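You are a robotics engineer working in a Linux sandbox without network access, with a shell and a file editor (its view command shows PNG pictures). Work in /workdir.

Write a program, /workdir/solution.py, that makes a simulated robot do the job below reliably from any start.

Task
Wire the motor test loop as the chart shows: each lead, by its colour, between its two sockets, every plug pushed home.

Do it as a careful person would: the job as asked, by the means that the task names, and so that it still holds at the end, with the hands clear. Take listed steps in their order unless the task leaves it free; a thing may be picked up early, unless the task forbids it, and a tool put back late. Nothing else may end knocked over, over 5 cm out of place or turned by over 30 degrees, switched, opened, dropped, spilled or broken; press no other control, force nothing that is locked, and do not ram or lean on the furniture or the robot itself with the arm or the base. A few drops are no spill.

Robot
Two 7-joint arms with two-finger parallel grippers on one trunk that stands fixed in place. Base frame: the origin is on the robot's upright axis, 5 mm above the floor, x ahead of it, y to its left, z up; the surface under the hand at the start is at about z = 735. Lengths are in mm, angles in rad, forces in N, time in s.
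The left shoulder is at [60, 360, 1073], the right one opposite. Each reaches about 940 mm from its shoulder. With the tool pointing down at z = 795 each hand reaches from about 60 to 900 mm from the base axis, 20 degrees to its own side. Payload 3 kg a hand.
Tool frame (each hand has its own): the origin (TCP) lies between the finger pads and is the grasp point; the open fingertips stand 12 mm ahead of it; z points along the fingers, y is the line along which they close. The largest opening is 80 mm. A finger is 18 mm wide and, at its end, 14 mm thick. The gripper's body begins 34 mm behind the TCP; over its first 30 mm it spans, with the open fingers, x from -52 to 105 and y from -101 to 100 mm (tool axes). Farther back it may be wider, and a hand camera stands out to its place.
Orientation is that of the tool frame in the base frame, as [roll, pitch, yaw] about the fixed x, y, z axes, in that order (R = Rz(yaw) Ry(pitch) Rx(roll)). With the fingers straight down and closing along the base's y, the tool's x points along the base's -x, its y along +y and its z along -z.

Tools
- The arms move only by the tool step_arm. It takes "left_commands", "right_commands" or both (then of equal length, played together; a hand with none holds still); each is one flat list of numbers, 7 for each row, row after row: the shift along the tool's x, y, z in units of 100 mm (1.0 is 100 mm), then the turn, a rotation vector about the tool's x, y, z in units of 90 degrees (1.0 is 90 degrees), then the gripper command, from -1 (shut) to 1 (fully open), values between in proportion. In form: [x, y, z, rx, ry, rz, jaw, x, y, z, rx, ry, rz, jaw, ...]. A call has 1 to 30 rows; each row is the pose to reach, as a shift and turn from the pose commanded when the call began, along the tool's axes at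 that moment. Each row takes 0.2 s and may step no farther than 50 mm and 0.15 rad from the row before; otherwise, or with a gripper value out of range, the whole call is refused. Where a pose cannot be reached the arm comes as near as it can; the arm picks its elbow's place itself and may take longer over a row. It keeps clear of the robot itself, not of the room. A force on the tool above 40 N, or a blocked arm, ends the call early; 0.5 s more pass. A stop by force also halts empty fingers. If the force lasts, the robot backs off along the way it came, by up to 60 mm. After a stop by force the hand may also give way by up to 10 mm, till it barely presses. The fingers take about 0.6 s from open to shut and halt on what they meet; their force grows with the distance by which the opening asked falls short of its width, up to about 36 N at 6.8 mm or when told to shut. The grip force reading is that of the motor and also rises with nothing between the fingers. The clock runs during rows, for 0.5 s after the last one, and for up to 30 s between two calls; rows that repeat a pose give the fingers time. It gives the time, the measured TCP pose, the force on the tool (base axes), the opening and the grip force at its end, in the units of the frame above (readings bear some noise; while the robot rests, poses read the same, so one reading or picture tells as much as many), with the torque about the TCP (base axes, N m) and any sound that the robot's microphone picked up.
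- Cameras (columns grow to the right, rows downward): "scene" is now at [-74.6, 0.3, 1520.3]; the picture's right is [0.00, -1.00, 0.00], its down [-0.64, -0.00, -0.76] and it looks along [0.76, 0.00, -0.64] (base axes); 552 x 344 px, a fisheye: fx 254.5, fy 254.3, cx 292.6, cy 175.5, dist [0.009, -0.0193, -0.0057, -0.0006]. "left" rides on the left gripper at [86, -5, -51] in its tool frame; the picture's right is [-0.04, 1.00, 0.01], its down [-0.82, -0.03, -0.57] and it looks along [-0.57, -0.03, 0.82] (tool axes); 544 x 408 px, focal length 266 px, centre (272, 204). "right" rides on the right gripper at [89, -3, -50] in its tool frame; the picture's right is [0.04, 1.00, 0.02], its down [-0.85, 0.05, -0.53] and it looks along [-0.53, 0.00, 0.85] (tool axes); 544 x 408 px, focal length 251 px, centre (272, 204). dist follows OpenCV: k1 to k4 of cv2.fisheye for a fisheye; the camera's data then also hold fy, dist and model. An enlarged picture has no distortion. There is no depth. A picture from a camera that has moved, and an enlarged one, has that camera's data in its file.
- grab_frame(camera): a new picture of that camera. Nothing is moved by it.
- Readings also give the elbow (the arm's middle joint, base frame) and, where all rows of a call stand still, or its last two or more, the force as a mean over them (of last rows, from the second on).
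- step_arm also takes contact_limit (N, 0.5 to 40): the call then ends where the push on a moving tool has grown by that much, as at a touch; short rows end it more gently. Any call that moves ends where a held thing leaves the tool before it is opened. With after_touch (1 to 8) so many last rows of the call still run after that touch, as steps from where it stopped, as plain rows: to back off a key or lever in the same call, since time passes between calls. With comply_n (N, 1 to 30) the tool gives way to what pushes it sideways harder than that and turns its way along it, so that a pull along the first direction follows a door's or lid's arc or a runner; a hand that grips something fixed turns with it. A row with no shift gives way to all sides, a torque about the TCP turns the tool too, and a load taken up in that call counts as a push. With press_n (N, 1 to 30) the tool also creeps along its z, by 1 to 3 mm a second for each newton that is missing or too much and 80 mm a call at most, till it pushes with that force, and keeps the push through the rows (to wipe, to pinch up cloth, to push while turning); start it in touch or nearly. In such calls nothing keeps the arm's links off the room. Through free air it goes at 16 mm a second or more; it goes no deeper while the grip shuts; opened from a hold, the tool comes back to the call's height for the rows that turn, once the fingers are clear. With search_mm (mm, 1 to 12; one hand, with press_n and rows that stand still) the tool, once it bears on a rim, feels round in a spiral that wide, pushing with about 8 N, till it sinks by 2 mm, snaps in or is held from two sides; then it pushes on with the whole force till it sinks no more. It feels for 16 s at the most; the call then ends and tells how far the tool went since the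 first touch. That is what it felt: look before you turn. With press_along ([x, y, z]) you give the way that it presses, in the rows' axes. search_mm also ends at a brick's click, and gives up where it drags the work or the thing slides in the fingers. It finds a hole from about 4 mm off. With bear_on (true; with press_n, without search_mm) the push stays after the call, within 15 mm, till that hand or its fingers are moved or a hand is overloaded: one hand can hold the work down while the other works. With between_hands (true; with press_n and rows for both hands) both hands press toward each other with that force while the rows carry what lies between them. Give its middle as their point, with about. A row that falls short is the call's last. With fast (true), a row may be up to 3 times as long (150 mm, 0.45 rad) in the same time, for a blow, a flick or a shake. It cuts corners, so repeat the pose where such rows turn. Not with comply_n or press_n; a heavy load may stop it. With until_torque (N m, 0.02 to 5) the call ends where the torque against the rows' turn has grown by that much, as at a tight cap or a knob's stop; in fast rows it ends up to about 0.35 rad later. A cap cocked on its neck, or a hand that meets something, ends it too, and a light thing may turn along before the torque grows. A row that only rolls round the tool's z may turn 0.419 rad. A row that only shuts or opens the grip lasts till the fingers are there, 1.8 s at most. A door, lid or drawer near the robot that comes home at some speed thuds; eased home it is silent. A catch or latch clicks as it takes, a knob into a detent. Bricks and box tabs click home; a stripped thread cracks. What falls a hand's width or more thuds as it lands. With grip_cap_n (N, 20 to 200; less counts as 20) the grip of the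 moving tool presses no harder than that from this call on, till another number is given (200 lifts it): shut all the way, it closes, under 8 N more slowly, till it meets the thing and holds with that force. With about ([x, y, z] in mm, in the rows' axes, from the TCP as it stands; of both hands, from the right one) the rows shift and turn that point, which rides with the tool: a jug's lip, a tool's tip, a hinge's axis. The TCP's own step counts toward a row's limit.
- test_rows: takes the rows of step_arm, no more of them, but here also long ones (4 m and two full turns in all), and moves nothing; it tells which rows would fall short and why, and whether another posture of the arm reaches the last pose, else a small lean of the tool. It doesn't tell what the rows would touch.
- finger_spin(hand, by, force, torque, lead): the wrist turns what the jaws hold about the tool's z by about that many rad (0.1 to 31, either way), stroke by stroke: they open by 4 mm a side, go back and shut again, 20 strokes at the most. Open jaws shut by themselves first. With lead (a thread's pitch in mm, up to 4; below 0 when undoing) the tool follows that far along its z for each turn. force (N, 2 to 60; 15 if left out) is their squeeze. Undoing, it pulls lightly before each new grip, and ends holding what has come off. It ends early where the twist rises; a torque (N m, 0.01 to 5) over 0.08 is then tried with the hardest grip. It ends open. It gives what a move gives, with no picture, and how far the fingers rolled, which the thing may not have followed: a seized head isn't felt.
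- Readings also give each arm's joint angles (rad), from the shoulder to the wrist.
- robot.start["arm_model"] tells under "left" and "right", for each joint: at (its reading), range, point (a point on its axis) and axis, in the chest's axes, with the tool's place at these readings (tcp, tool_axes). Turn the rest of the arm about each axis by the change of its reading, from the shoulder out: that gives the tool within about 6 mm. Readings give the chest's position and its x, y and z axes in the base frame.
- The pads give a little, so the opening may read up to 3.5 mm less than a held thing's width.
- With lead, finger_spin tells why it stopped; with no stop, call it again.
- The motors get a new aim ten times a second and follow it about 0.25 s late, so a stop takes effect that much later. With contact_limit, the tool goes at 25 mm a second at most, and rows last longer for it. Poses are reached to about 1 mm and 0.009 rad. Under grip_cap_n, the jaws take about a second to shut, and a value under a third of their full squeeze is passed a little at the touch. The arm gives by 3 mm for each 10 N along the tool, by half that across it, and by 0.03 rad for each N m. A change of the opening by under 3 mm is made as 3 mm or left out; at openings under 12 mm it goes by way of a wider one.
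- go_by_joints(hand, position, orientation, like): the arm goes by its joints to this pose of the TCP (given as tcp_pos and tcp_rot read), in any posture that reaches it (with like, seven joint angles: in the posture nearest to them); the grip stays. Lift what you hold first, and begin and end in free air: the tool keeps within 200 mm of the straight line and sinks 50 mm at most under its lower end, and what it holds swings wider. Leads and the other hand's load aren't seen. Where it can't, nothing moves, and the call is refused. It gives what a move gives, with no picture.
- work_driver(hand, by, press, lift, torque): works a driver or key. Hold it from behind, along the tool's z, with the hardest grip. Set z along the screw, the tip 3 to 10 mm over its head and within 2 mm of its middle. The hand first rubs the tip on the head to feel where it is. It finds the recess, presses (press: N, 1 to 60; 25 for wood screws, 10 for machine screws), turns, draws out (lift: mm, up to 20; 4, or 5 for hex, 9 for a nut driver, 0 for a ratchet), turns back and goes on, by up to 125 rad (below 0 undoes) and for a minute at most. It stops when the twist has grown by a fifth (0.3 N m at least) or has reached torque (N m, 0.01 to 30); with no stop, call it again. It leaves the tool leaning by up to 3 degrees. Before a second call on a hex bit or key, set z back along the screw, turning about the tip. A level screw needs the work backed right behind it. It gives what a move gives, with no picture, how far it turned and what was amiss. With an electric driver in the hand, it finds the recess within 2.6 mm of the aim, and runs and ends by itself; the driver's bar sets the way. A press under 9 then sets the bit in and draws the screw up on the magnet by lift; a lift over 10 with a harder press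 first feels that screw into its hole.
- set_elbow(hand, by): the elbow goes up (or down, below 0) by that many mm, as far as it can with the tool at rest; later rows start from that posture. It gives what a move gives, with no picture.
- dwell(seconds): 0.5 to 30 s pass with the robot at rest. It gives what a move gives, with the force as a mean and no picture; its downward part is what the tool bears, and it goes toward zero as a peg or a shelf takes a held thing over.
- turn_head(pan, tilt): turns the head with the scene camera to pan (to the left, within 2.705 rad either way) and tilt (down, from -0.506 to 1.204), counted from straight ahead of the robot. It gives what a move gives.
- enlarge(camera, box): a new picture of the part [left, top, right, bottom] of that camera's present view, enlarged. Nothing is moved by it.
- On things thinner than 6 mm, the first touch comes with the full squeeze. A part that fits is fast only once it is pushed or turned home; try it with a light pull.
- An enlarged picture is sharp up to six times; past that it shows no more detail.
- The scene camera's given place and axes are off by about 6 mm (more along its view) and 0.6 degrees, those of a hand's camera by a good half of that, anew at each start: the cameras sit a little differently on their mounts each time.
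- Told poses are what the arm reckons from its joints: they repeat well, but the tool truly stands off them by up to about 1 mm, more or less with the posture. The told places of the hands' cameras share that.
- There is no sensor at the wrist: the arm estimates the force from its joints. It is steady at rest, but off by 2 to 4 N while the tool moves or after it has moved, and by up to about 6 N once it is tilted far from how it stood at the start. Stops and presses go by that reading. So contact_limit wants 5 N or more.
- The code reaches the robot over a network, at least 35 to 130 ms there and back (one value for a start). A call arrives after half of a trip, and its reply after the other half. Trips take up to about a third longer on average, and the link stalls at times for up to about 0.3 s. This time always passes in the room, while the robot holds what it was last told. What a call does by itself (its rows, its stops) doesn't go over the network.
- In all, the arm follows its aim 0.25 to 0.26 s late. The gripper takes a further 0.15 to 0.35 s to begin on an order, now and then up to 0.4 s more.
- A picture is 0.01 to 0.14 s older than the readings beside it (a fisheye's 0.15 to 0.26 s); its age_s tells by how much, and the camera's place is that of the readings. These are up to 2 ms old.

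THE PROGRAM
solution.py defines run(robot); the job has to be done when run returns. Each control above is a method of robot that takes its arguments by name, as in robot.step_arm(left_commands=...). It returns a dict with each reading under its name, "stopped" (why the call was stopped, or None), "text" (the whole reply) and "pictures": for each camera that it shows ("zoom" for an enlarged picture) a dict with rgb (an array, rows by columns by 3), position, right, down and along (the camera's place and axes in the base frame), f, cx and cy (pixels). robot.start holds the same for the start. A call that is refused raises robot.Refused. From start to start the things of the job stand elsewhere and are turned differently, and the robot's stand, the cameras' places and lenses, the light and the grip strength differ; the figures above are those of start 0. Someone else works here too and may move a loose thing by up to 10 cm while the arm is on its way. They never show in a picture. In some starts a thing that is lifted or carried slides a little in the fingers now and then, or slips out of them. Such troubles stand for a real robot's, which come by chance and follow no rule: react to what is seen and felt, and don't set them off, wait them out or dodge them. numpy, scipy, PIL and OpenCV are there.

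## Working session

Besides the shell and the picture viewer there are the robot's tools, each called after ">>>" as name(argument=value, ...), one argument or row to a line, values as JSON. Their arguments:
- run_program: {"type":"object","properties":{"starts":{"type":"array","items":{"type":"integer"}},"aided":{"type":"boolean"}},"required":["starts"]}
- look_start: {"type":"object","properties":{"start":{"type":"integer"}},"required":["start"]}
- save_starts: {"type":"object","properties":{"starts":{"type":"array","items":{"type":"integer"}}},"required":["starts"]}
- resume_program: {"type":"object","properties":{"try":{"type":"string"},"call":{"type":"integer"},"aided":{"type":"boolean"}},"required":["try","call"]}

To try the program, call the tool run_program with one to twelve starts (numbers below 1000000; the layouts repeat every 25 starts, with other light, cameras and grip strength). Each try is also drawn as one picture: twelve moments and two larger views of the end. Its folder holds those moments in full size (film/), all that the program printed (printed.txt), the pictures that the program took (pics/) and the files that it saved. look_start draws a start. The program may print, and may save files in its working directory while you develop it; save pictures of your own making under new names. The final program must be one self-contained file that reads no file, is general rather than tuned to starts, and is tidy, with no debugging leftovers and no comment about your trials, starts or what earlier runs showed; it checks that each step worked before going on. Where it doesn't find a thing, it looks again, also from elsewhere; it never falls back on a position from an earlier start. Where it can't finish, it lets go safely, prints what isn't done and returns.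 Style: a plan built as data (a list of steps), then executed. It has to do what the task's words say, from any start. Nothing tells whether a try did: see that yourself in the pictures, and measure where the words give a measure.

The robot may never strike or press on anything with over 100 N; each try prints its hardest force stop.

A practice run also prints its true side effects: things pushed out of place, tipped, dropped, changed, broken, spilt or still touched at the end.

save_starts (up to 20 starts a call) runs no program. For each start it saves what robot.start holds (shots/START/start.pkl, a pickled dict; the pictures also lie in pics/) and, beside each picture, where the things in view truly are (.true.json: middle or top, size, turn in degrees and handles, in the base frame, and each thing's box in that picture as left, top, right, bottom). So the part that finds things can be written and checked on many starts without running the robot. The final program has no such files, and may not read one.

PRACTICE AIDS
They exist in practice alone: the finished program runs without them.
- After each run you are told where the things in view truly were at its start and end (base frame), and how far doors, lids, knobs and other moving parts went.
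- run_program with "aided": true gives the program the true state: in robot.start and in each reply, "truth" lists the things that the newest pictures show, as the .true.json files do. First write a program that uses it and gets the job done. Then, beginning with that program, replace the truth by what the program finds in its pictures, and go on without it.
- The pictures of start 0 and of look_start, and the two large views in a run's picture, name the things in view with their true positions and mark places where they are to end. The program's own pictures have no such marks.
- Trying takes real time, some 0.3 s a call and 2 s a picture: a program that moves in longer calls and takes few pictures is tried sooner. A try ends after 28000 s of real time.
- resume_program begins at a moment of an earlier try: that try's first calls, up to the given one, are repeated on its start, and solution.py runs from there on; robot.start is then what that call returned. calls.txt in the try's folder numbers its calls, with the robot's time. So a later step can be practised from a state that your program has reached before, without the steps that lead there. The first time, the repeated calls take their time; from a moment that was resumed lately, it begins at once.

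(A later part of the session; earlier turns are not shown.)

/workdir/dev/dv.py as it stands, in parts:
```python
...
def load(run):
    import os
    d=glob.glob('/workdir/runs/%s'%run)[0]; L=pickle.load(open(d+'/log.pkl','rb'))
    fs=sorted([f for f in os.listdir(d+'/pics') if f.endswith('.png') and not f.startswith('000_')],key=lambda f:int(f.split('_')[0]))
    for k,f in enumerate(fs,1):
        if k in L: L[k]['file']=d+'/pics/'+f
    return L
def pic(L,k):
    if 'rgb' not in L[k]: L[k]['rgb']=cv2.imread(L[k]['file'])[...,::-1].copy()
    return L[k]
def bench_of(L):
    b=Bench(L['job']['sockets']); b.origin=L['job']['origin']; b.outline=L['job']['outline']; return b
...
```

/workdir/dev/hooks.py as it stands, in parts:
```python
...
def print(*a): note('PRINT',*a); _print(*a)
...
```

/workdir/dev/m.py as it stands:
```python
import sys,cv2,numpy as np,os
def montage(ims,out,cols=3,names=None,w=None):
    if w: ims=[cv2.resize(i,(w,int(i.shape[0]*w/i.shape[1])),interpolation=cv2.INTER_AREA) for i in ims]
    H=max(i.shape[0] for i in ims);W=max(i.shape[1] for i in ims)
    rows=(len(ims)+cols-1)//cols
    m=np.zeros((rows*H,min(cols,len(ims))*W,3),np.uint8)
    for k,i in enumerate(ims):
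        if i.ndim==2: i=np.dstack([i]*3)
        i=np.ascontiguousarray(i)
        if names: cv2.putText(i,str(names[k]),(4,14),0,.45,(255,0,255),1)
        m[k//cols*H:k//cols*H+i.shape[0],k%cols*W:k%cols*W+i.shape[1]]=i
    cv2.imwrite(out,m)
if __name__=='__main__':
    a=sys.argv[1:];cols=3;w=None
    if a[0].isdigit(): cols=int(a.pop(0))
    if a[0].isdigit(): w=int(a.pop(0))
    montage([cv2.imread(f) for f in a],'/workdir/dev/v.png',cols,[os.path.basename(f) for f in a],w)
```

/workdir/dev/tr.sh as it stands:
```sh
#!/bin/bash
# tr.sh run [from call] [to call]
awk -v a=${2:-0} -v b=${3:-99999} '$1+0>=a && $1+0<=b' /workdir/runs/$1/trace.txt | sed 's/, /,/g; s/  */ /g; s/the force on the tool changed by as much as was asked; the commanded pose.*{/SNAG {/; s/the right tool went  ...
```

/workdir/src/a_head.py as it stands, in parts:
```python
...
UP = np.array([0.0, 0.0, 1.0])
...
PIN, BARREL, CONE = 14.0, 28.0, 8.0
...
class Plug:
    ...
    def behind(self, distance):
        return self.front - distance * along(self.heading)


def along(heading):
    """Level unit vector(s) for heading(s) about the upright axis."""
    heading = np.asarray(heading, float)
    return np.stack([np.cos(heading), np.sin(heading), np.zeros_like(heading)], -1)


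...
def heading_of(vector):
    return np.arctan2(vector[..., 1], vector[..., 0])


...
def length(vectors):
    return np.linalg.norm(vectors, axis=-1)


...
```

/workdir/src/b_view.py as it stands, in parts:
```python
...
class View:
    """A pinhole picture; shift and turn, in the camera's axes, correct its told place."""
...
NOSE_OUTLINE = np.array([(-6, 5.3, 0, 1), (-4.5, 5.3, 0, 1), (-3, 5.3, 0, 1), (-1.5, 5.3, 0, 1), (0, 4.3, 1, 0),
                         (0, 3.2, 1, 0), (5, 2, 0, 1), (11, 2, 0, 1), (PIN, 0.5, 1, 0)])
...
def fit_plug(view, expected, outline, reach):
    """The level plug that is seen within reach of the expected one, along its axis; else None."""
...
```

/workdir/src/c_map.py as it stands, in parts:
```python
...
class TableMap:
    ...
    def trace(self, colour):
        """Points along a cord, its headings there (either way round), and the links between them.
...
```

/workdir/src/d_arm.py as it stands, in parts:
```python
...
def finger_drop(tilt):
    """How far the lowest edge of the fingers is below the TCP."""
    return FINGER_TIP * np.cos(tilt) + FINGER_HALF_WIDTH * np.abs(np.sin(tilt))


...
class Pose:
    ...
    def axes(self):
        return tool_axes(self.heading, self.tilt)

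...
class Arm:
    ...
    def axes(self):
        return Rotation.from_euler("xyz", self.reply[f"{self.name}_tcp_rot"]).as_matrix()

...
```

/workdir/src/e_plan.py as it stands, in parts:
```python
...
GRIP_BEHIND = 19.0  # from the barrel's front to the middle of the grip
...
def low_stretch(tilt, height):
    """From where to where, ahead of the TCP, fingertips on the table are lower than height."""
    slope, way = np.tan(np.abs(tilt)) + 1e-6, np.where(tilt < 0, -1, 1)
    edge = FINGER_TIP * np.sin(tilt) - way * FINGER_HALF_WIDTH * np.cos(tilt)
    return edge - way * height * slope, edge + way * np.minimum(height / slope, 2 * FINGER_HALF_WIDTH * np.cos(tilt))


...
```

```bash
cd /workdir && cat dev/t10.py; cat > dev/t12.py <<'E'
exec(open('/workdir/dev/dv.py').read())
import re,ast
rows=[]
for d in sorted(glob.glob('/workdir/runs/031_*')):
    r=d.split('/')[-1]; L=load(r); b=bench_of(L); T=open(d+'/trace.txt').read().split('\n')
    for i,l in enumerate(T):
        m=re.search(r'insert p(\d+) (\w+) nose (\S+) (.*)',l)
        if not m: continue
        k=int(m[1]); path=np.array(ast.literal_eval(m[4])); p=L[k]; pos,ax=p['pose']
        push=re.search(r'push \w+ (.*)',T[i+1]); fin=path[-1]+(np.array(ast.literal_eval(push[1]))[-1] if push else np.nan)
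        o=min([o for o in p['truth'] if 'plug' in o['name']],key=lambda o:length(np.array(o['centre'])-pos))
        c=o['name'].split()[0]; v=View(pic(L,k),p['shift']); hd=heading_of(ax[:,1])+np.pi/2
        tilt=np.arctan2(ax[:,2]@along(hd),-ax[2,2])
        f=pos+along(hd)*(GRIP_BEHIND+np.mean(low_stretch(tilt,5.5))+float(m[3]))+UP*(5.5-finger_drop(tilt))
        f=pos+ax@(((f-pos)@ax)*[1,0,1])
        g=fit_plug(v,Plug(c,f,hd),NOSE_OUTLINE,2)
        if g is None: print(r,k,'none'); continue
        tip=-((g.behind(-PIN)-pos)@ax)[1]; fr=-((g.front-pos)@ax)[1]
        rows.append((fr,tip,path[0][0],path[0][1],fin[1],p['cam']=='left'))
        print(r[4:],k,p['cam'][0],c,'front %.1f tip %.1f yaw %.1f'%(fr,tip,np.degrees(g.heading-hd)),path[0],fin,(np.array(o['centre'])-pos)@b.axes.T,o['tilt'])
R=np.array(rows); R=R[np.isfinite(R).all(1)]; np.set_printoptions(precision=2); print(np.corrcoef(R.T)); print(R.std(0),R.mean(0))
E
python3 dev/t12.py
```

```text
exec(open('/workdir/dev/dv.py').read())
from multiprocessing import Pool
def one(r):
    L=load(r);out=[];b=bench_of(L);last=-9
    for k in sorted(k for k in L if isinstance(k,int)):
        p=L[k]
        if p['ctx']=='plug_in' and L[k-1]['ctx']=='plug_in' and p['truth']:
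            t=[o for o in p['truth'] if o['name'].endswith('plug') and np.linalg.norm(np.array(o['centre'])-p['pose'][0])<30]
            if not t: continue
            pos,R=p['pose']; tilt=np.arccos(-R[2,2]); f=pos+(19+np.mean(low_stretch(tilt,5.5)))*b.axes[0]-(finger_drop(tilt)-5.5)*UP
            g=fit_plug(View(pic(L,k),p['shift']),Plug(t[0]['name'].split()[0],f,b.heading),NOSE_OUTLINE,12)
            out.append('%d:%s%d '%(k,t[0]['name'][2],t[0]['tilt'])+('None' if g is None else '%.0f/%.1f/%.1f/%.0f'%((g.front-f)@b.axes[0],(g.front-f)@b.axes[1],(g.behind(-12)-f)@b.axes[1],np.degrees(g.heading-b.heading))))
    return r+' '+' | '.join(out)
with Pool(8) as P:
    for l in P.map(one,[r.split('/')[-1] for a in sys.argv[1:] for r in sorted(glob.glob('/workdir/runs/'+a))]): print(l)
start10 57 r black front -1.0 tip -1.0 yaw 0.0 [-14.1   0.8  -0.2] [-0.8  0.8  0.3] [ 13.4   0.2 -10.5] 90
start10 64 l black front 0.3 tip -0.1 yaw -1.5 [-6.5  0.2  0.7] [-0.1 -0.1  0.6] [ 9.3 -0.3 -9.9] 90
start10 71 l green front 0.5 tip 0.5 yaw 0.0 [-4.8 -0.4 -0.2] [ 0.2  0.3 -0.2] [10.3 -0.  -9.3] 90
start10 78 r green front -1.0 tip -1.0 yaw 0.0 [-10.5   0.7   0.7] [0.6 1.1 0.7] [10.2  0.3 -9.8] 89
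start10 85 l red front 0.5 tip 0.5 yaw 0.0 [-10.4  -0.5  -0.8] [0.1 0.  0.1] [11.4 -0.2 -9.2] 90
start10 92 l red front -0.0 tip -0.4 yaw -1.5 [-4.6 -0.4  0.3] [-0.2 -0.9  0.2] [ 13.5  -0.7 -11. ] 90
start10 99 r yellow front -0.7 tip -0.7 yaw 0.0 [-8.5  0.4  0.8] [-0.4  0.6  1.9] [ 9.6  0.6 -9.5] 90
start10 106 l yellow front 0.0 tip 0.0 yaw 0.0 [-10.6  -0.1   0.1] [-0.3 -0.3  2. ] [12.5  0.1 -9.3] 91
start10 113 l blue front 1.0 tip 1.4 yaw 1.5 [-5.9 -0.7  0.3] [-0.2 -0.3 -0.1] [ 13.9   0.1 -10.5] 90
start10 120 r blue front -1.0 tip -1.0 yaw 0.0 [-13.4   0.6  -0. ] [0.2 0.9 1.6] [ 10.3  -0.4 -10.1] 91
start11 30 r green front -0.5 tip -0.5 yaw 0.0 [-13.9   0.4   0.3] [0.3 0.3 0. ] [ 9.8 -0.5 -9.2] 88
start11 37 r green front 0.7 tip 1.1 yaw 1.5 [-10.   -0.3  -1.1] [ 0.2  0.6 -0.3] [11.7 -0.3 -9.6] 91
start11 44 l black front -0.2 tip -0.6 yaw -1.5 [-5.2 -0.1 -0.4] [ 1.1 -0.3 -0.6] [ 18.   -0.3 -10.6] 91
start11 51 l black front 0.0 tip -0.0 yaw 0.0 [-12.6  -0.5   0.4] [ 0.5 -0.5  0.5] [  9.5  -0.1 -10.4] 90
start11 58 l red front -0.0 tip -0.0 yaw 0.0 [-9.8 -0.4 -0.1] [-0.1 -0.2  2. ] [ 14.2  -0.3 -10. ] 91
start11 65 l red front -0.0 tip -0.0 yaw 0.0 [-10.6  -0.4   0.4] [ 0.4 -0.6  0.6] [ 10.2   0.3 -10. ] 90
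start11 72 r yellow front -0.2 tip -0.2 yaw 0.0 [-5.3  0.2  0.2] [-0.3  0.2  0.1] [10.5 -1.  -9.5] 90
start11 79 l yellow front 0.2 tip 0.2 yaw 0.0 [-13.8  -0.7  -0.4] [ 0.3 -0.7 -0.2] [ 10.5   0.4 -10.3] 90
start11 90 r blue front 0.2 tip 0.2 yaw 0.0 [-5.5  0.4 -0.2] [0.1 0.3 0. ] [10.9 -0.4 -9.1] 90
start11 97 r blue front -0.0 tip -0.0 yaw 0.0 [-9.2  0.1 -0.1] [ 0.8  0.6 -0.5] [10.1 -0.5 -9.9] 90
start13 26 r green front -0.0 tip -0.4 yaw -1.5 [-10.    0.4  -0.5] [11.5  0.4  0.6] [ 16.5  -1.4 -12.2] 90
start13 37 l green front 0.0 tip 0.4 yaw 1.5 [-13.8   0.3  -0.1] [0.3 0.8 0.1] [10.7  0.2 -9.6] 90
start13 44 l red front 0.5 tip 0.9 yaw 1.5 [-10.4   0.2  -0.2] [ 1.1  0.7 -0.3] [10.2  0.5 -9.7] 90
start13 51 l red front 0.3 tip 0.6 yaw 1.5 [-10.1   0.6   0.1] [1.7 0.8 0. ] [11.2  0.5 -9.7] 91
start13 62 l black front -0.2 tip -0.6 yaw -1.5 [-13.    0.6   0.6] [ 0.5  0.9 -0.1] [  9.5   0.2 -10.2] 88
start13 69 l black front -0.0 tip -0.4 yaw -1.5 [-5.5  0.4  0.3] [ 0.6  0.5 -0.1] [10.3  0.3 -8.9] 90
start13 76 r blue front 0.2 tip 0.2 yaw 0.0 [-4.9 -0.3 -0.7] [ 1.9 -0.6 -0.8] [10.1 -1.1 -9.9] 90
start13 87 l blue front -0.0 tip -0.4 yaw -1.5 [-13.3   0.2  -0.1] [0.5 0.7 0. ] [11.5  0.7 -9.9] 90
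start13 94 l yellow front 0.7 tip 1.1 yaw 1.5 [-13.3   0.2   0.3] [1.2 0.9 1.1] [ 9.6  0.5 -9.5] 90
start13 101 r yellow front 0.8 tip 1.5 yaw 3.0 [-5.2  0.  -0.2] [-0.3 -0.3 -0.3] [10.7 -0.3 -9.8] 90
start14 26 l black front -0.0 tip -0.0 yaw 0.0 [-9.6 -0.2 -0.9] [ 0.6 -0.1 -0.5] [ 8.6 -0.6 -9.9] 91
start14 33 l black front 0.5 tip 0.5 yaw 0.0 [-10.5  -0.4  -0.5] [ 1.1 -0.1 -0.4] [  8.2  -1.2 -10.3] 90
start14 52 l green front 0.5 tip 0.5 yaw 0.0 [-14.9  -0.8  -0.8] [ 1.8 -0.3 -0.2] [ 9.2 -0.7 -9. ] 94
start14 59 r green front -0.7 tip -0.7 yaw 0.0 [-8.1  0.5  0.7] [1.1 1.  0.4] [ 11.1  -0.2 -10.5] 90
start14 70 l red front 0.2 tip 0.2 yaw 0.0 [-6.9 -0.1 -0.3] [-0.3 -0.1 -0.3] [  7.8  -0.8 -10.3] 90
start14 81 l red front 0.0 tip 0.0 yaw 0.0 [-6.   0.2 -0.7] [ 1.7 -0.3 -1.2] [ 8.7 -1.1 -9.9] 90
start14 88 l yellow front 0.2 tip 0.2 yaw 0.0 [-9.5 -0.3 -0.2] [ 0.5 -0.2 -0.3] [  8.4  -1.  -10.1] 90
start14 95 r yellow front -0.5 tip -0.9 yaw -1.5 [-9.4  0.7  1.1] [ 0.3  0.7 -0.3] [10.5 -0.9 -9.9] 88
start14 106 r blue front -0.5 tip -0.5 yaw 0.0 [-13.2   0.4   0.7] [0.8 0.4 0.5] [ 10.8  -0.1 -10.8] 90
start14 113 r blue front -0.8 tip -1.1 yaw -1.5 [-5.7  0.5  0.6] [-0.2  0.4  0.3] [14.  -1.2 -9.8] 89
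start16 27 r black front -0.3 tip -0.6 yaw -1.5 [-10.5   0.6  -0.1] [2.2 0.7 0. ] [ 13.8   0.7 -10.8] 91
start16 34 l black front 0.2 tip 0.6 yaw 1.5 [-15.5  -0.6  -0.2] [-0.5  0.3 -1. ] [ 8.5 -0.3 -9.5] 86
start16 45 r green front -1.0 tip -1.4 yaw -1.5 [-11.2   1.    0.8] [1.9 1.  1.2] [ 9.7 -0.1 -9.4] 91
start16 52 r green front -0.5 tip -0.9 yaw -1.5 [-10.    0.8   0.3] [1.9 0.9 0.9] [10.   0.3 -9.6] 91
start16 67 l red front 0.0 tip 0.4 yaw 1.5 [-10.4   1.3  -0.4] [ 1.1  1.7 -0.1] [  9.6   0.1 -10.6] 90
start16 82 l red front -0.2 tip -0.2 yaw 0.0 [-13.5   0.5   0.5] [ 0.2  0.7 -1.8] [10.  -0.1 -9.8] 84
start16 89 l yellow front -0.2 tip -0.2 yaw 0.0 [-13.9   0.1  -0.6] [ 0.1  1.5 -0.1] [  8.8  -0.3 -10.3] 90
start16 96 r yellow front -0.4 tip 0.3 yaw 3.0 [-9.4  0.7  0.7] [1.3 0.2 2.1] [12.3  0.1 -9.8] 90
start16 107 r blue front -0.7 tip -1.1 yaw -1.5 [-9.6  1.  -0. ] [1.  0.9 0. ] [ 9.8 -0.3 -9. ] 90
start16 114 r blue front -0.0 tip -0.4 yaw -1.5 [-9.6  0.5  0.1] [1.9 0.7 0.2] [10.   0.3 -9.3] 90
start18 30 r green front -0.2 tip -0.2 yaw 0.0 [-7.3  0.4  0. ] [-1.2  0.  -0.3] [  9.4   0.6 -10.7] 90
start18 37 r green front -0.7 tip -1.1 yaw -1.5 [-14.2   0.    0.1] [nan nan nan] [ 14.4   0.  -11.8] 90
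start18 38 r green front -0.5 tip -0.1 yaw 1.5 [-15.5   0.4   4.7] [nan nan nan] [11.4  0.4 -7.3] 113
start18 39 r green front -0.2 tip 0.1 yaw 1.5 [-14.4   0.5  -5.1] [nan nan nan] [11.2  0.1 -5.9] 119
start18 45 r green front -0.3 tip -0.6 yaw -1.5 [-17.6  -0.8   1.1] [nan nan nan] [10.1  0.1 -7.7] 102
start18 46 r green front -0.3 tip -0.6 yaw -1.5 [-15.4  -0.5   4. ] [nan nan nan] [ 9.6  0.8 -7.5] 103
start18 53 r green front -0.5 tip -0.9 yaw -1.5 [-13.9   0.2  -0. ] [nan nan nan] [ 9.7  0.1 -7.7] 101
start18 54 r green front 0.0 tip 0.0 yaw 0.0 [-13.6  -0.2   4.9] [nan nan nan] [10.1  0.2 -6.8] 103
start18 55 r green front 0.0 tip 0.0 yaw 0.0 [-13.8  -0.   -4.8] [nan nan nan] [ 9.7  0.8 -6.3] 106
start18 61 r green front -0.3 tip -0.6 yaw -1.5 [-17.7  -0.4   0.4] [nan nan nan] [ 9.7  0.1 -7.4] 101
start18 62 r green front -0.5 tip -0.5 yaw 0.0 [-18.   -0.3   4.8] [nan nan nan] [ 9.   0.7 -7.9] 102
start18 63 r green front 0.0 tip 0.0 yaw 0.0 [-14.8   0.5  -5.2] [nan nan nan] [ 9.1  0.6 -7.3] 103
start18 69 r green front -0.5 tip -0.9 yaw -1.5 [-13.8   0.3  -0.2] [nan nan nan] [ 9.9  0.  -7.7] 101
start18 70 r green front -0.5 tip -0.5 yaw 0.0 [-13.8   0.3   4.1] [nan nan nan] [ 8.8  0.8 -7. ] 103
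start18 71 r green front -0.2 tip -0.2 yaw 0.0 [-13.3   0.2  -4.2] [nan nan nan] [ 9.3  0.8 -6.8] 105
start18 77 r green front -0.7 tip -0.7 yaw 0.0 [-14.7   0.4  -0.4] [nan nan nan] [ 9.8  0.7 -9.4] 94
start18 78 r green front -0.2 tip -0.6 yaw -1.5 [-13.1  -0.2   4.2] [nan nan nan] [ 8.4  0.4 -7.6] 106
start18 79 r green front -0.2 tip -0.2 yaw 0.0 [-13.2  -0.9  -4. ] [nan nan nan] [ 7.9 -0.1 -7.3] 109
start18 85 r green front 0.3 tip 0.7 yaw 1.5 [-16.3   0.1  -0.2] [-1.7  0.9 -0.9] [10.3  0.6 -9.4] 94
start18 92 l black front -0.2 tip 0.1 yaw 1.5 [-6.5  0.3 -0.1] [2.2 0.3 0.4] [  9.6   0.  -13. ] 91
start18 103 l black front 0.0 tip -0.4 yaw -1.5 [-6.2 -0.1  0.5] [ 0.   0.1 -0.7] [  8.9  -0.9 -10.3] 87
start18 110 l red front -0.0 tip -0.0 yaw 0.0 [-9.9 -0.5 -0.1] [6.8 0.4 0.7] [ 14.5  -0.2 -12.5] 90
start18 117 l red front -0.7 tip -1.1 yaw -1.5 [-13.4   0.2   0.4] [ 0.  -0.2 -0.1] [ 9.9 -0.7 -9.7] 87
start18 124 l yellow front -0.2 tip 0.1 yaw 1.5 [-6.3  0.1  0.6] [0.5 0.2 0.7] [  9.7  -0.8 -10.7] 90
start18 131 r yellow front -0.3 tip -0.6 yaw -1.5 [-7.   0.4 -0.7] [-0.6  0.3 -0.8] [  8.9   0.7 -10.8] 90
start18 142 r blue front -0.2 tip -0.2 yaw 0.0 [-7.8  0.4 -0.8] [-2.1  0.3 -0.9] [  9.6   0.5 -11.3] 90
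start18 149 r blue front -0.3 tip -0.7 yaw -1.5 [-14.2   0.5  -1.1] [ 1.5  0.4 -1.4] [  9.1   0.2 -11.3] 90
start19 27 l black front 0.2 tip 0.2 yaw 0.0 [-6.3 -0.7 -0.3] [-0.1 -0.6 -0.5] [ 10.   -0.7 -10.6] 90
start19 34 l black front 0.0 tip 0.4 yaw 1.5 [-12.4  -0.3   0.3] [ 0.2 -1.9  1. ] [10.7 -0.2 -9.8] 90
start19 45 r green front -0.2 tip -0.2 yaw 0.0 [-13.6   1.1   0.6] [-0.9  1.1 -0.6] [10.3  0.4 -9.8] 87
start19 52 r green front -0.5 tip -0.5 yaw 0.0 [-10.1   1.4   0.2] [-0.1  1.7  0.8] [ 10.2  -0.4 -10.9] 90
start19 59 r blue front -1.0 tip -1.0 yaw 0.0 [-10.4   1.5   0.4] [-0.8  1.3  1.2] [ 10.8  -0.4 -11. ] 90
start19 66 l blue front 0.2 tip 0.2 yaw 0.0 [-9.4 -1.   0.5] [ 0.6 -1.8 -1.1] [11.9 -0.6 -9.1] 89
start19 73 l yellow front 0.7 tip 0.7 yaw 0.0 [-5.8 -0.7  0.9] [ 0.  -0.9 -0.2] [10.4  0.1 -9.8] 88
start19 80 r yellow front -0.8 tip -1.1 yaw -1.5 [-10.8   1.3   0.3] [-0.1  1.5  0.7] [ 10.4  -0.3 -10.2] 90
start19 87 l red front 0.2 tip 0.2 yaw 0.0 [-10.5  -1.    0.6] [ 0.  -0.7  2. ] [ 12.5  -0.8 -10.6] 91
start19 94 l red front 0.5 tip 0.5 yaw 0.0 [-12.2  -0.8   0.4] [ 0.1 -0.4  0.4] [ 11.6   0.2 -10.5] 90
start6 26 l green front 0.7 tip 1.1 yaw 1.5 [-6.4 -0.9 -0.3] [ 0.8 -1.2 -0.5] [ 12.1  -0.5 -10. ] 90
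start6 37 r green front -0.5 tip -0.5 yaw 0.0 [-6.7  0.6  0.4] [-0.1  0.5  0.5] [11.6 -0.  -9.8] 90
start6 48 l black front 1.5 tip 1.5 yaw 0.0 [-8.1 -1.1  1.1] [ 4.9 -1.7  2.1] [ 10.8   0.5 -10.6] 90
start6 55 l black front 1.2 tip 0.9 yaw -1.5 [-8.8 -1.3  0.1] [ 0.5 -1.5 -0.4] [10.5  0.3 -9.7] 90
start6 62 r red front -0.2 tip 0.5 yaw 3.0 [-10.1   0.5   0.2] [3.7 0.3 0.4] [ 12.7  -0.4 -10.7] 90
start6 69 l red front 1.0 tip 1.0 yaw 0.0 [-8.  -0.6  0.9] [ 0.5 -1.3 -0.2] [10.2  0.8 -9.5] 89
start6 76 r blue front -0.5 tip -0.1 yaw 1.5 [-9.   0.4  0.6] [ 5.1 -0.2  2.1] [10.5 -0.2 -9.5] 91
start6 83 l blue front 1.0 tip 1.0 yaw 0.0 [-9.1 -0.7  0.4] [ 1.3 -0.7  1.3] [ 11.9   0.1 -10.3] 90
start6 90 r yellow front -0.2 tip -0.2 yaw 0.0 [-14.2   0.4   0.3] [ 1.1 -0.4  2.1] [ 11.1  -0.1 -10.5] 90
[[ 1.    0.92  0.2  -0.76 -0.59  0.56]
 [ 0.92  1.    0.13 -0.66 -0.5   0.48]
 [ 0.2   0.13  1.   -0.15 -0.28  0.03]
 [-0.76 -0.66 -0.15  1.    0.82 -0.64]
 [-0.59 -0.5  -0.28  0.82  1.   -0.46]
 [ 0.56  0.48  0.03 -0.64 -0.46  1.  ]]
[0.54 0.67 3.   0.62 0.78 0.5 ] [-0.02 -0.02 -9.73  0.1   0.16  0.56]
```

```bash
cd /workdir && ls dev runs/031_start16 | head -70 | tr '\n' ' '; sed -n '300,322p' runs/031_start16/calls.txt | cut -c1-260; grep -c "test " runs/031_*/trace.txt; grep -h "out of reach" runs/0[23]*/trace.txt | cut -c1-220; python3 -c "
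import pickle;s=pickle.load(open('shots/16/start.pkl','rb'));print(s['arm_model']['left']['range'])"
```

```text
dev: build.sh dv.py e1.py e2.py e20.py e21.py e3.py e30.py e4.py e5.py ed.py hooks.py lv.py m.py mont.py p.py scene0.png scene1.png scene2.png src_v1 src_v2 t1.py t10.py t11.py t12.py t2.py t3.py t4.py t5.py t6.py t7.py t8.py t9.py tp.py tr.sh v.png v2.png x1.py xlib.py z.py  runs/031_start16: calls.txt film film.png log.pkl map021.png map024.png map025.png map031.png map032.png map038.png map039.png map042.png map043.png map049.png map050.png map056.png map057.png map060.png map061.png map064.png map065.png map071.png map072.png map079.png map080.png map086.png map087.png 300 578.4 s step_arm
301 580.8 s step_arm
302 582.0 s step_arm
303 591.0 s step_arm
304 591.8 s step_arm
305 591.9 s enlarge
306 592.0 s enlarge
307 593.4 s step_arm
308 594.7 s step_arm
309 595.9 s step_arm
310 596.9 s step_arm
311 597.0 s enlarge
312 597.8 s step_arm
313 597.9 s enlarge
314 598.9 s step_arm
315 600.5 s step_arm
316 601.3 s step_arm
317 602.1 s step_arm
318 602.9 s step_arm
319 603.7 s step_arm
320 608.4 s go_by_joints
321 608.5 s enlarge
322 608.6 s enlarge
runs/031_start10/trace.txt:0
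runs/031_start11/trace.txt:0
runs/031_start13/trace.txt:0
runs/031_start14/trace.txt:0
runs/031_start16/trace.txt:6
runs/031_start18/trace.txt:0
runs/031_start19/trace.txt:0
runs/031_start6/trace.txt:0
448  838   reply  {'left hand out of reach, approached as far as the arm can': 'row 8 (row 8: joint 5, 6 at its end (1 is at the shoulder); short by 13.0 mm and 0.105 rad)'} [-0.1, -1.0, 0.2] 75.2
450  841   reply  {'left hand out of reach, approached as far as the arm can': 'row 1 (row 1: joint 5, 6 at its end (1 is at the shoulder); short by 18.0 mm and 0.122 rad)'} [-0.3, -0.5, 0.9] 75.2
452  842   reply  {'left hand out of reach, approached as far as the arm can': 'row 1 (row 1: joint 5, 6 at its end (1 is at the shoulder); short by 17.0 mm and 0.122 rad)'} [-0.9, 0.5, 0.9] 75.2
801 1219   reply  {'left hand out of reach, approached as far as the arm can': 'row 2 (row 2: joint 5, 6 at its end (1 is at the shoulder); short by 25.0 mm and 0.122 rad)'} [-0.2, -0.7, 0.6] 74.9
803 1221   reply  {'left hand out of reach, approached as far as the arm can': 'row 1 (row 1: joint 5, 6 at its end (1 is at the shoulder); short by 17.0 mm and 0.087 rad)'} [0.2, -0.3, 0.6] 74.9
805 1223   reply  {'left hand out of reach, approached as far as the arm can': 'row 1 (row 1: joint 5, 6 at its end (1 is at the shoulder); short by 12.0 mm and 0.07 rad)'} [-0.2, 0.2, 1.6] 74.9
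817 1238   reply  {'left hand out of reach, approached as far as the arm can': 'row 2 (row 2: joint 6 at its end (1 is at the shoulder); short by 4.0 mm and 0.0 rad)'} [0.8, 0.4, 2.2] 14.8
818 1241   reply  {'left hand out of reach, approached as far as the arm can': 'row 9 (row 9: joint 6 at its end (1 is at the shoulder); short by 3.0 mm and 0.0 rad)'} [1.7, -0.4, -0.3] 14.8
549  918   reply  {'right hand out of reach, approached as far as the arm can': 'row 6 (row 6: joint 5, 6 at its end (1 is at the shoulder); short by 7.0 mm and 0.07 rad)'} [-0.5, -0.5, -0.5] 60.2
551  920   reply  {'right hand out of reach, approached as far as the arm can': 'row 1 (row 1: joint 5, 6 at its end (1 is at the shoulder); short by 15.0 mm and 0.122 rad)'} [-0.2, -0.5, -0.9] 60.2
553  922   reply  {'right hand out of reach, approached as far as the arm can': 'row 1 (row 1: joint 5, 6 at its end (1 is at the shoulder); short by 15.0 mm and 0.122 rad)'} [-0.3, -0.5, -0.9] 60.2
307  593   reply  {'left hand out of reach, approached as far as the arm can': 'row 3 (row 3: joint 5, 6 at its end (1 is at the shoulder); short by 14.0 mm and 0.0 rad)'} [0.3, 1.5, -1.1] 9.5
307  593 PRINT red lead: the left arm did not get there (out of reach); trying again
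315  600   reply  {'left hand out of reach, approached as far as the arm can': 'row 4 (row 4: joint 5, 6 at its end (1 is at the shoulder); short by 21.0 mm and 0.105 rad)'} [-0.4, 3.5, -0.3] 39.5
317  602   reply  {'left hand out of reach, approached as far as the arm can': 'row 1 (row 1: joint 5, 6 at its end (1 is at the shoulder); short by 28.0 mm and 0.122 rad)'} [-1.0, 3.7, -0.4] 39.5
319  604   reply  {'left hand out of reach, approached as far as the arm can': 'row 1 (row 1: joint 5, 6 at its end (1 is at the shoulder); short by 24.0 mm and 0.105 rad)'} [-0.3, 4.3, -0.1] 39.5
[[-2.86234, 2.86234], [-1.72788, 1.72788], [-2.86234, 2.86234], [0.10472, 3.03687], [-2.86234, 2.86234], [-0.57596, 3.12414], [-3.64774, 2.07694]]
```

```bash
cd /workdir && grep "test " runs/031_start16/trace.txt | cut -c1-200; dev/tr.sh 031_start16 205 300 | cut -c1-150; cat dev/e30.py | head -60; python3 -c "
import pickle;s=pickle.load(open('shots/16/start.pkl','rb'));print(s['arm_model']['left']);print(s['arm_model']['right']['range'])"
```

```text
220  433   test left hand would fall short: row 2 (row 2: the arm is stretched; short by 12.0 mm and 0.017 rad; another posture of the arm reaches
221  433   test left hand would fall short: row 2 (row 2: the arm is stretched; short by 12.0 mm and 0.017 rad; another posture of the arm reaches
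225  438   test left hand would fall short: row 1 (row 1: the arm is stretched; short by 5.0 mm and 0.052 rad; another posture of the arm reaches 
226  438   test left hand would fall short: row 1 (row 1: the arm is stretched; short by 5.0 mm and 0.052 rad; another posture of the arm reaches 
233  442   test left hand would fall short: row 2 (row 2: the arm is stretched; short by 10.0 mm and 0.017 rad; another posture of the arm reaches
234  442   test left hand would fall short: row 2 (row 2: the arm is stretched; short by 10.0 mm and 0.017 rad; another posture of the arm reaches
207 417 insert p52 True nose -0.5 [[-10.0,0.8,0.3],[-3.9,1.6,1.9]]
209 422 push True [[5.9,-0.5,-0.6],[5.8,-0.7,-1.0]]
213 428 seat p53 9 True 0.0 [[-11,-282,33,89],[-11,-105,33,90]]
220 433 test left hand would fall short: row 2 (row 2: the arm is stretched; short by 12.0 mm and 0.017 rad; another posture of the arm reaches
221 433 test left hand would fall short: row 2 (row 2: the arm is stretched; short by 12.0 mm and 0.017 rad; another posture of the arm reaches
222 433 == p56 red L at [-96,344] lead 120 hand 120 tilt 0 op 22 front 19 cost 0.0/3.4 -> lay [-203,380] 100
222 433 saw [([-100,351],119,0.96),([-147,-88],-76,0.95)] [[-101,354,5,90],[-147,-88,5,90]]
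225 438 test left hand would fall short: row 1 (row 1: the arm is stretched; short by 5.0 mm and 0.052 rad; another posture of the arm reaches 
226 438 test left hand would fall short: row 1 (row 1: the arm is stretched; short by 5.0 mm and 0.052 rad; another posture of the arm reaches 
226 438 PRINT red lead: seen from close by,it cannot be taken there; trying again
233 442 test left hand would fall short: row 2 (row 2: the arm is stretched; short by 10.0 mm and 0.017 rad; another posture of the arm reaches
234 442 test left hand would fall short: row 2 (row 2: the arm is stretched; short by 10.0 mm and 0.017 rad; another posture of the arm reaches
235 442 == p60 red R at [-163,-8] lead -78 hand -78 tilt 0 op 15 front 94 cost 0.5/4.4 -> lay [-112,-41] -40
235 442 saw [([-147,-89],-77,0.96),([-100,352],117,0.95)] [[-101,354,5,90],[-147,-88,5,90]]
238 447 do p61 red R at [-162,-13] lead -81 hand -81 tilt 0 op 15 front 89 cost 0.4/4.3 -> lay [-112,-41] -40
244 458 took rise -0.4 op 1.5 grip 43
259 478 == p64 red L at [-120,-40] lead -26 hand -26 tilt 30 op 22 front 19 cost 0.0/0.6 -> socket 3 top [-103,30] land [-215,380] 58
259 478 saw [([-100,349],101,0.95),([-113,-44],-25,0.92)] [[-100,351,5,90],[-112,-42,5,90]]
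262 484 do p65 red L at [-120,-39] lead -28 hand -28 tilt 30 op 22 front 19 cost 0.0/0.6 -> socket 3 top [-103,30] land [-215,380] 58
268 496 took rise 0.4 op 9.5 grip 43
280 550 insert p67 True nose -0.3 [[-10.4,1.3,-0.4],[-4.5,2.2,1.1]]
282 556 push True [[5.7,-0.3,-1.0],[5.6,-0.5,-1.2]]
286 561 seat p68 3 True -0.2 [[-211,341,5,90],[-10,108,33,90]]
293 567 == p71 red L at [-219,341] lead -1 hand -1 tilt 30 op 22 front 19 cost 0.0/0.0 -> socket 1
293 567 saw [([-211,340],-1,0.92)] [[-211,341,5,90],[-10,108,33,90]]
296 572 do p72 red L at [-219,341] lead -4 hand -4 tilt 30 op 22 front 19 cost 0.0/0.0 -> socket 1
_ins=Job.insert
def _weak(j,arm,home):
    global PUSH_FORCE
    PUSH_FORCE=7 if len(j.seated)<2 else 27
    try: return _ins(j,arm,home)
    finally: PUSH_FORCE=27
Job.insert=_weak
{'at': [0.02339, -0.13073, 0.55571, 2.22809, 0.07941, 1.02486, 0.53355], 'range': [[-2.86234, 2.86234], [-1.72788, 1.72788], [-2.86234, 2.86234], [0.10472, 3.03687], [-2.86234, 2.86234], [-0.57596, 3.12414], [-3.64774, 2.07694]], 'point': [[60.0, 360.0, 0.0], [60.0, 360.0, 0.0], [18.8, 361.0, 313.3], [87.3, 315.8, 322.4], [403.4, 121.4, 193.8], [403.4, 121.4, 193.8], [479.3, 76.6, 86.9]], 'axis': [[0.0, 0.0, -1.0], [0.0234, 0.9997, 0.0], [0.1303, -0.0031, -0.9915], [0.5428, 0.8371, 0.0687], [-0.7364, 0.435, 0.5182], [0.5091, 0.8607, 0.0009], [-0.0015, -0.0002, 1.0]], 'slides': [False, False, False, False, False, False, False], 'tcp': [479.4, 76.7, -13.1], 'tool_axes': [[-1.0, 0.0006, -0.0015], [0.0006, 1.0, 0.0002], [0.0015, 0.0002, -1.0]]}
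[[-2.86234, 2.86234], [-1.72788, 1.72788], [-2.86234, 2.86234], [0.10472, 3.03687], [-2.86234, 2.86234], [-0.57596, 3.12414], [-3.64774, 2.07694]]
```

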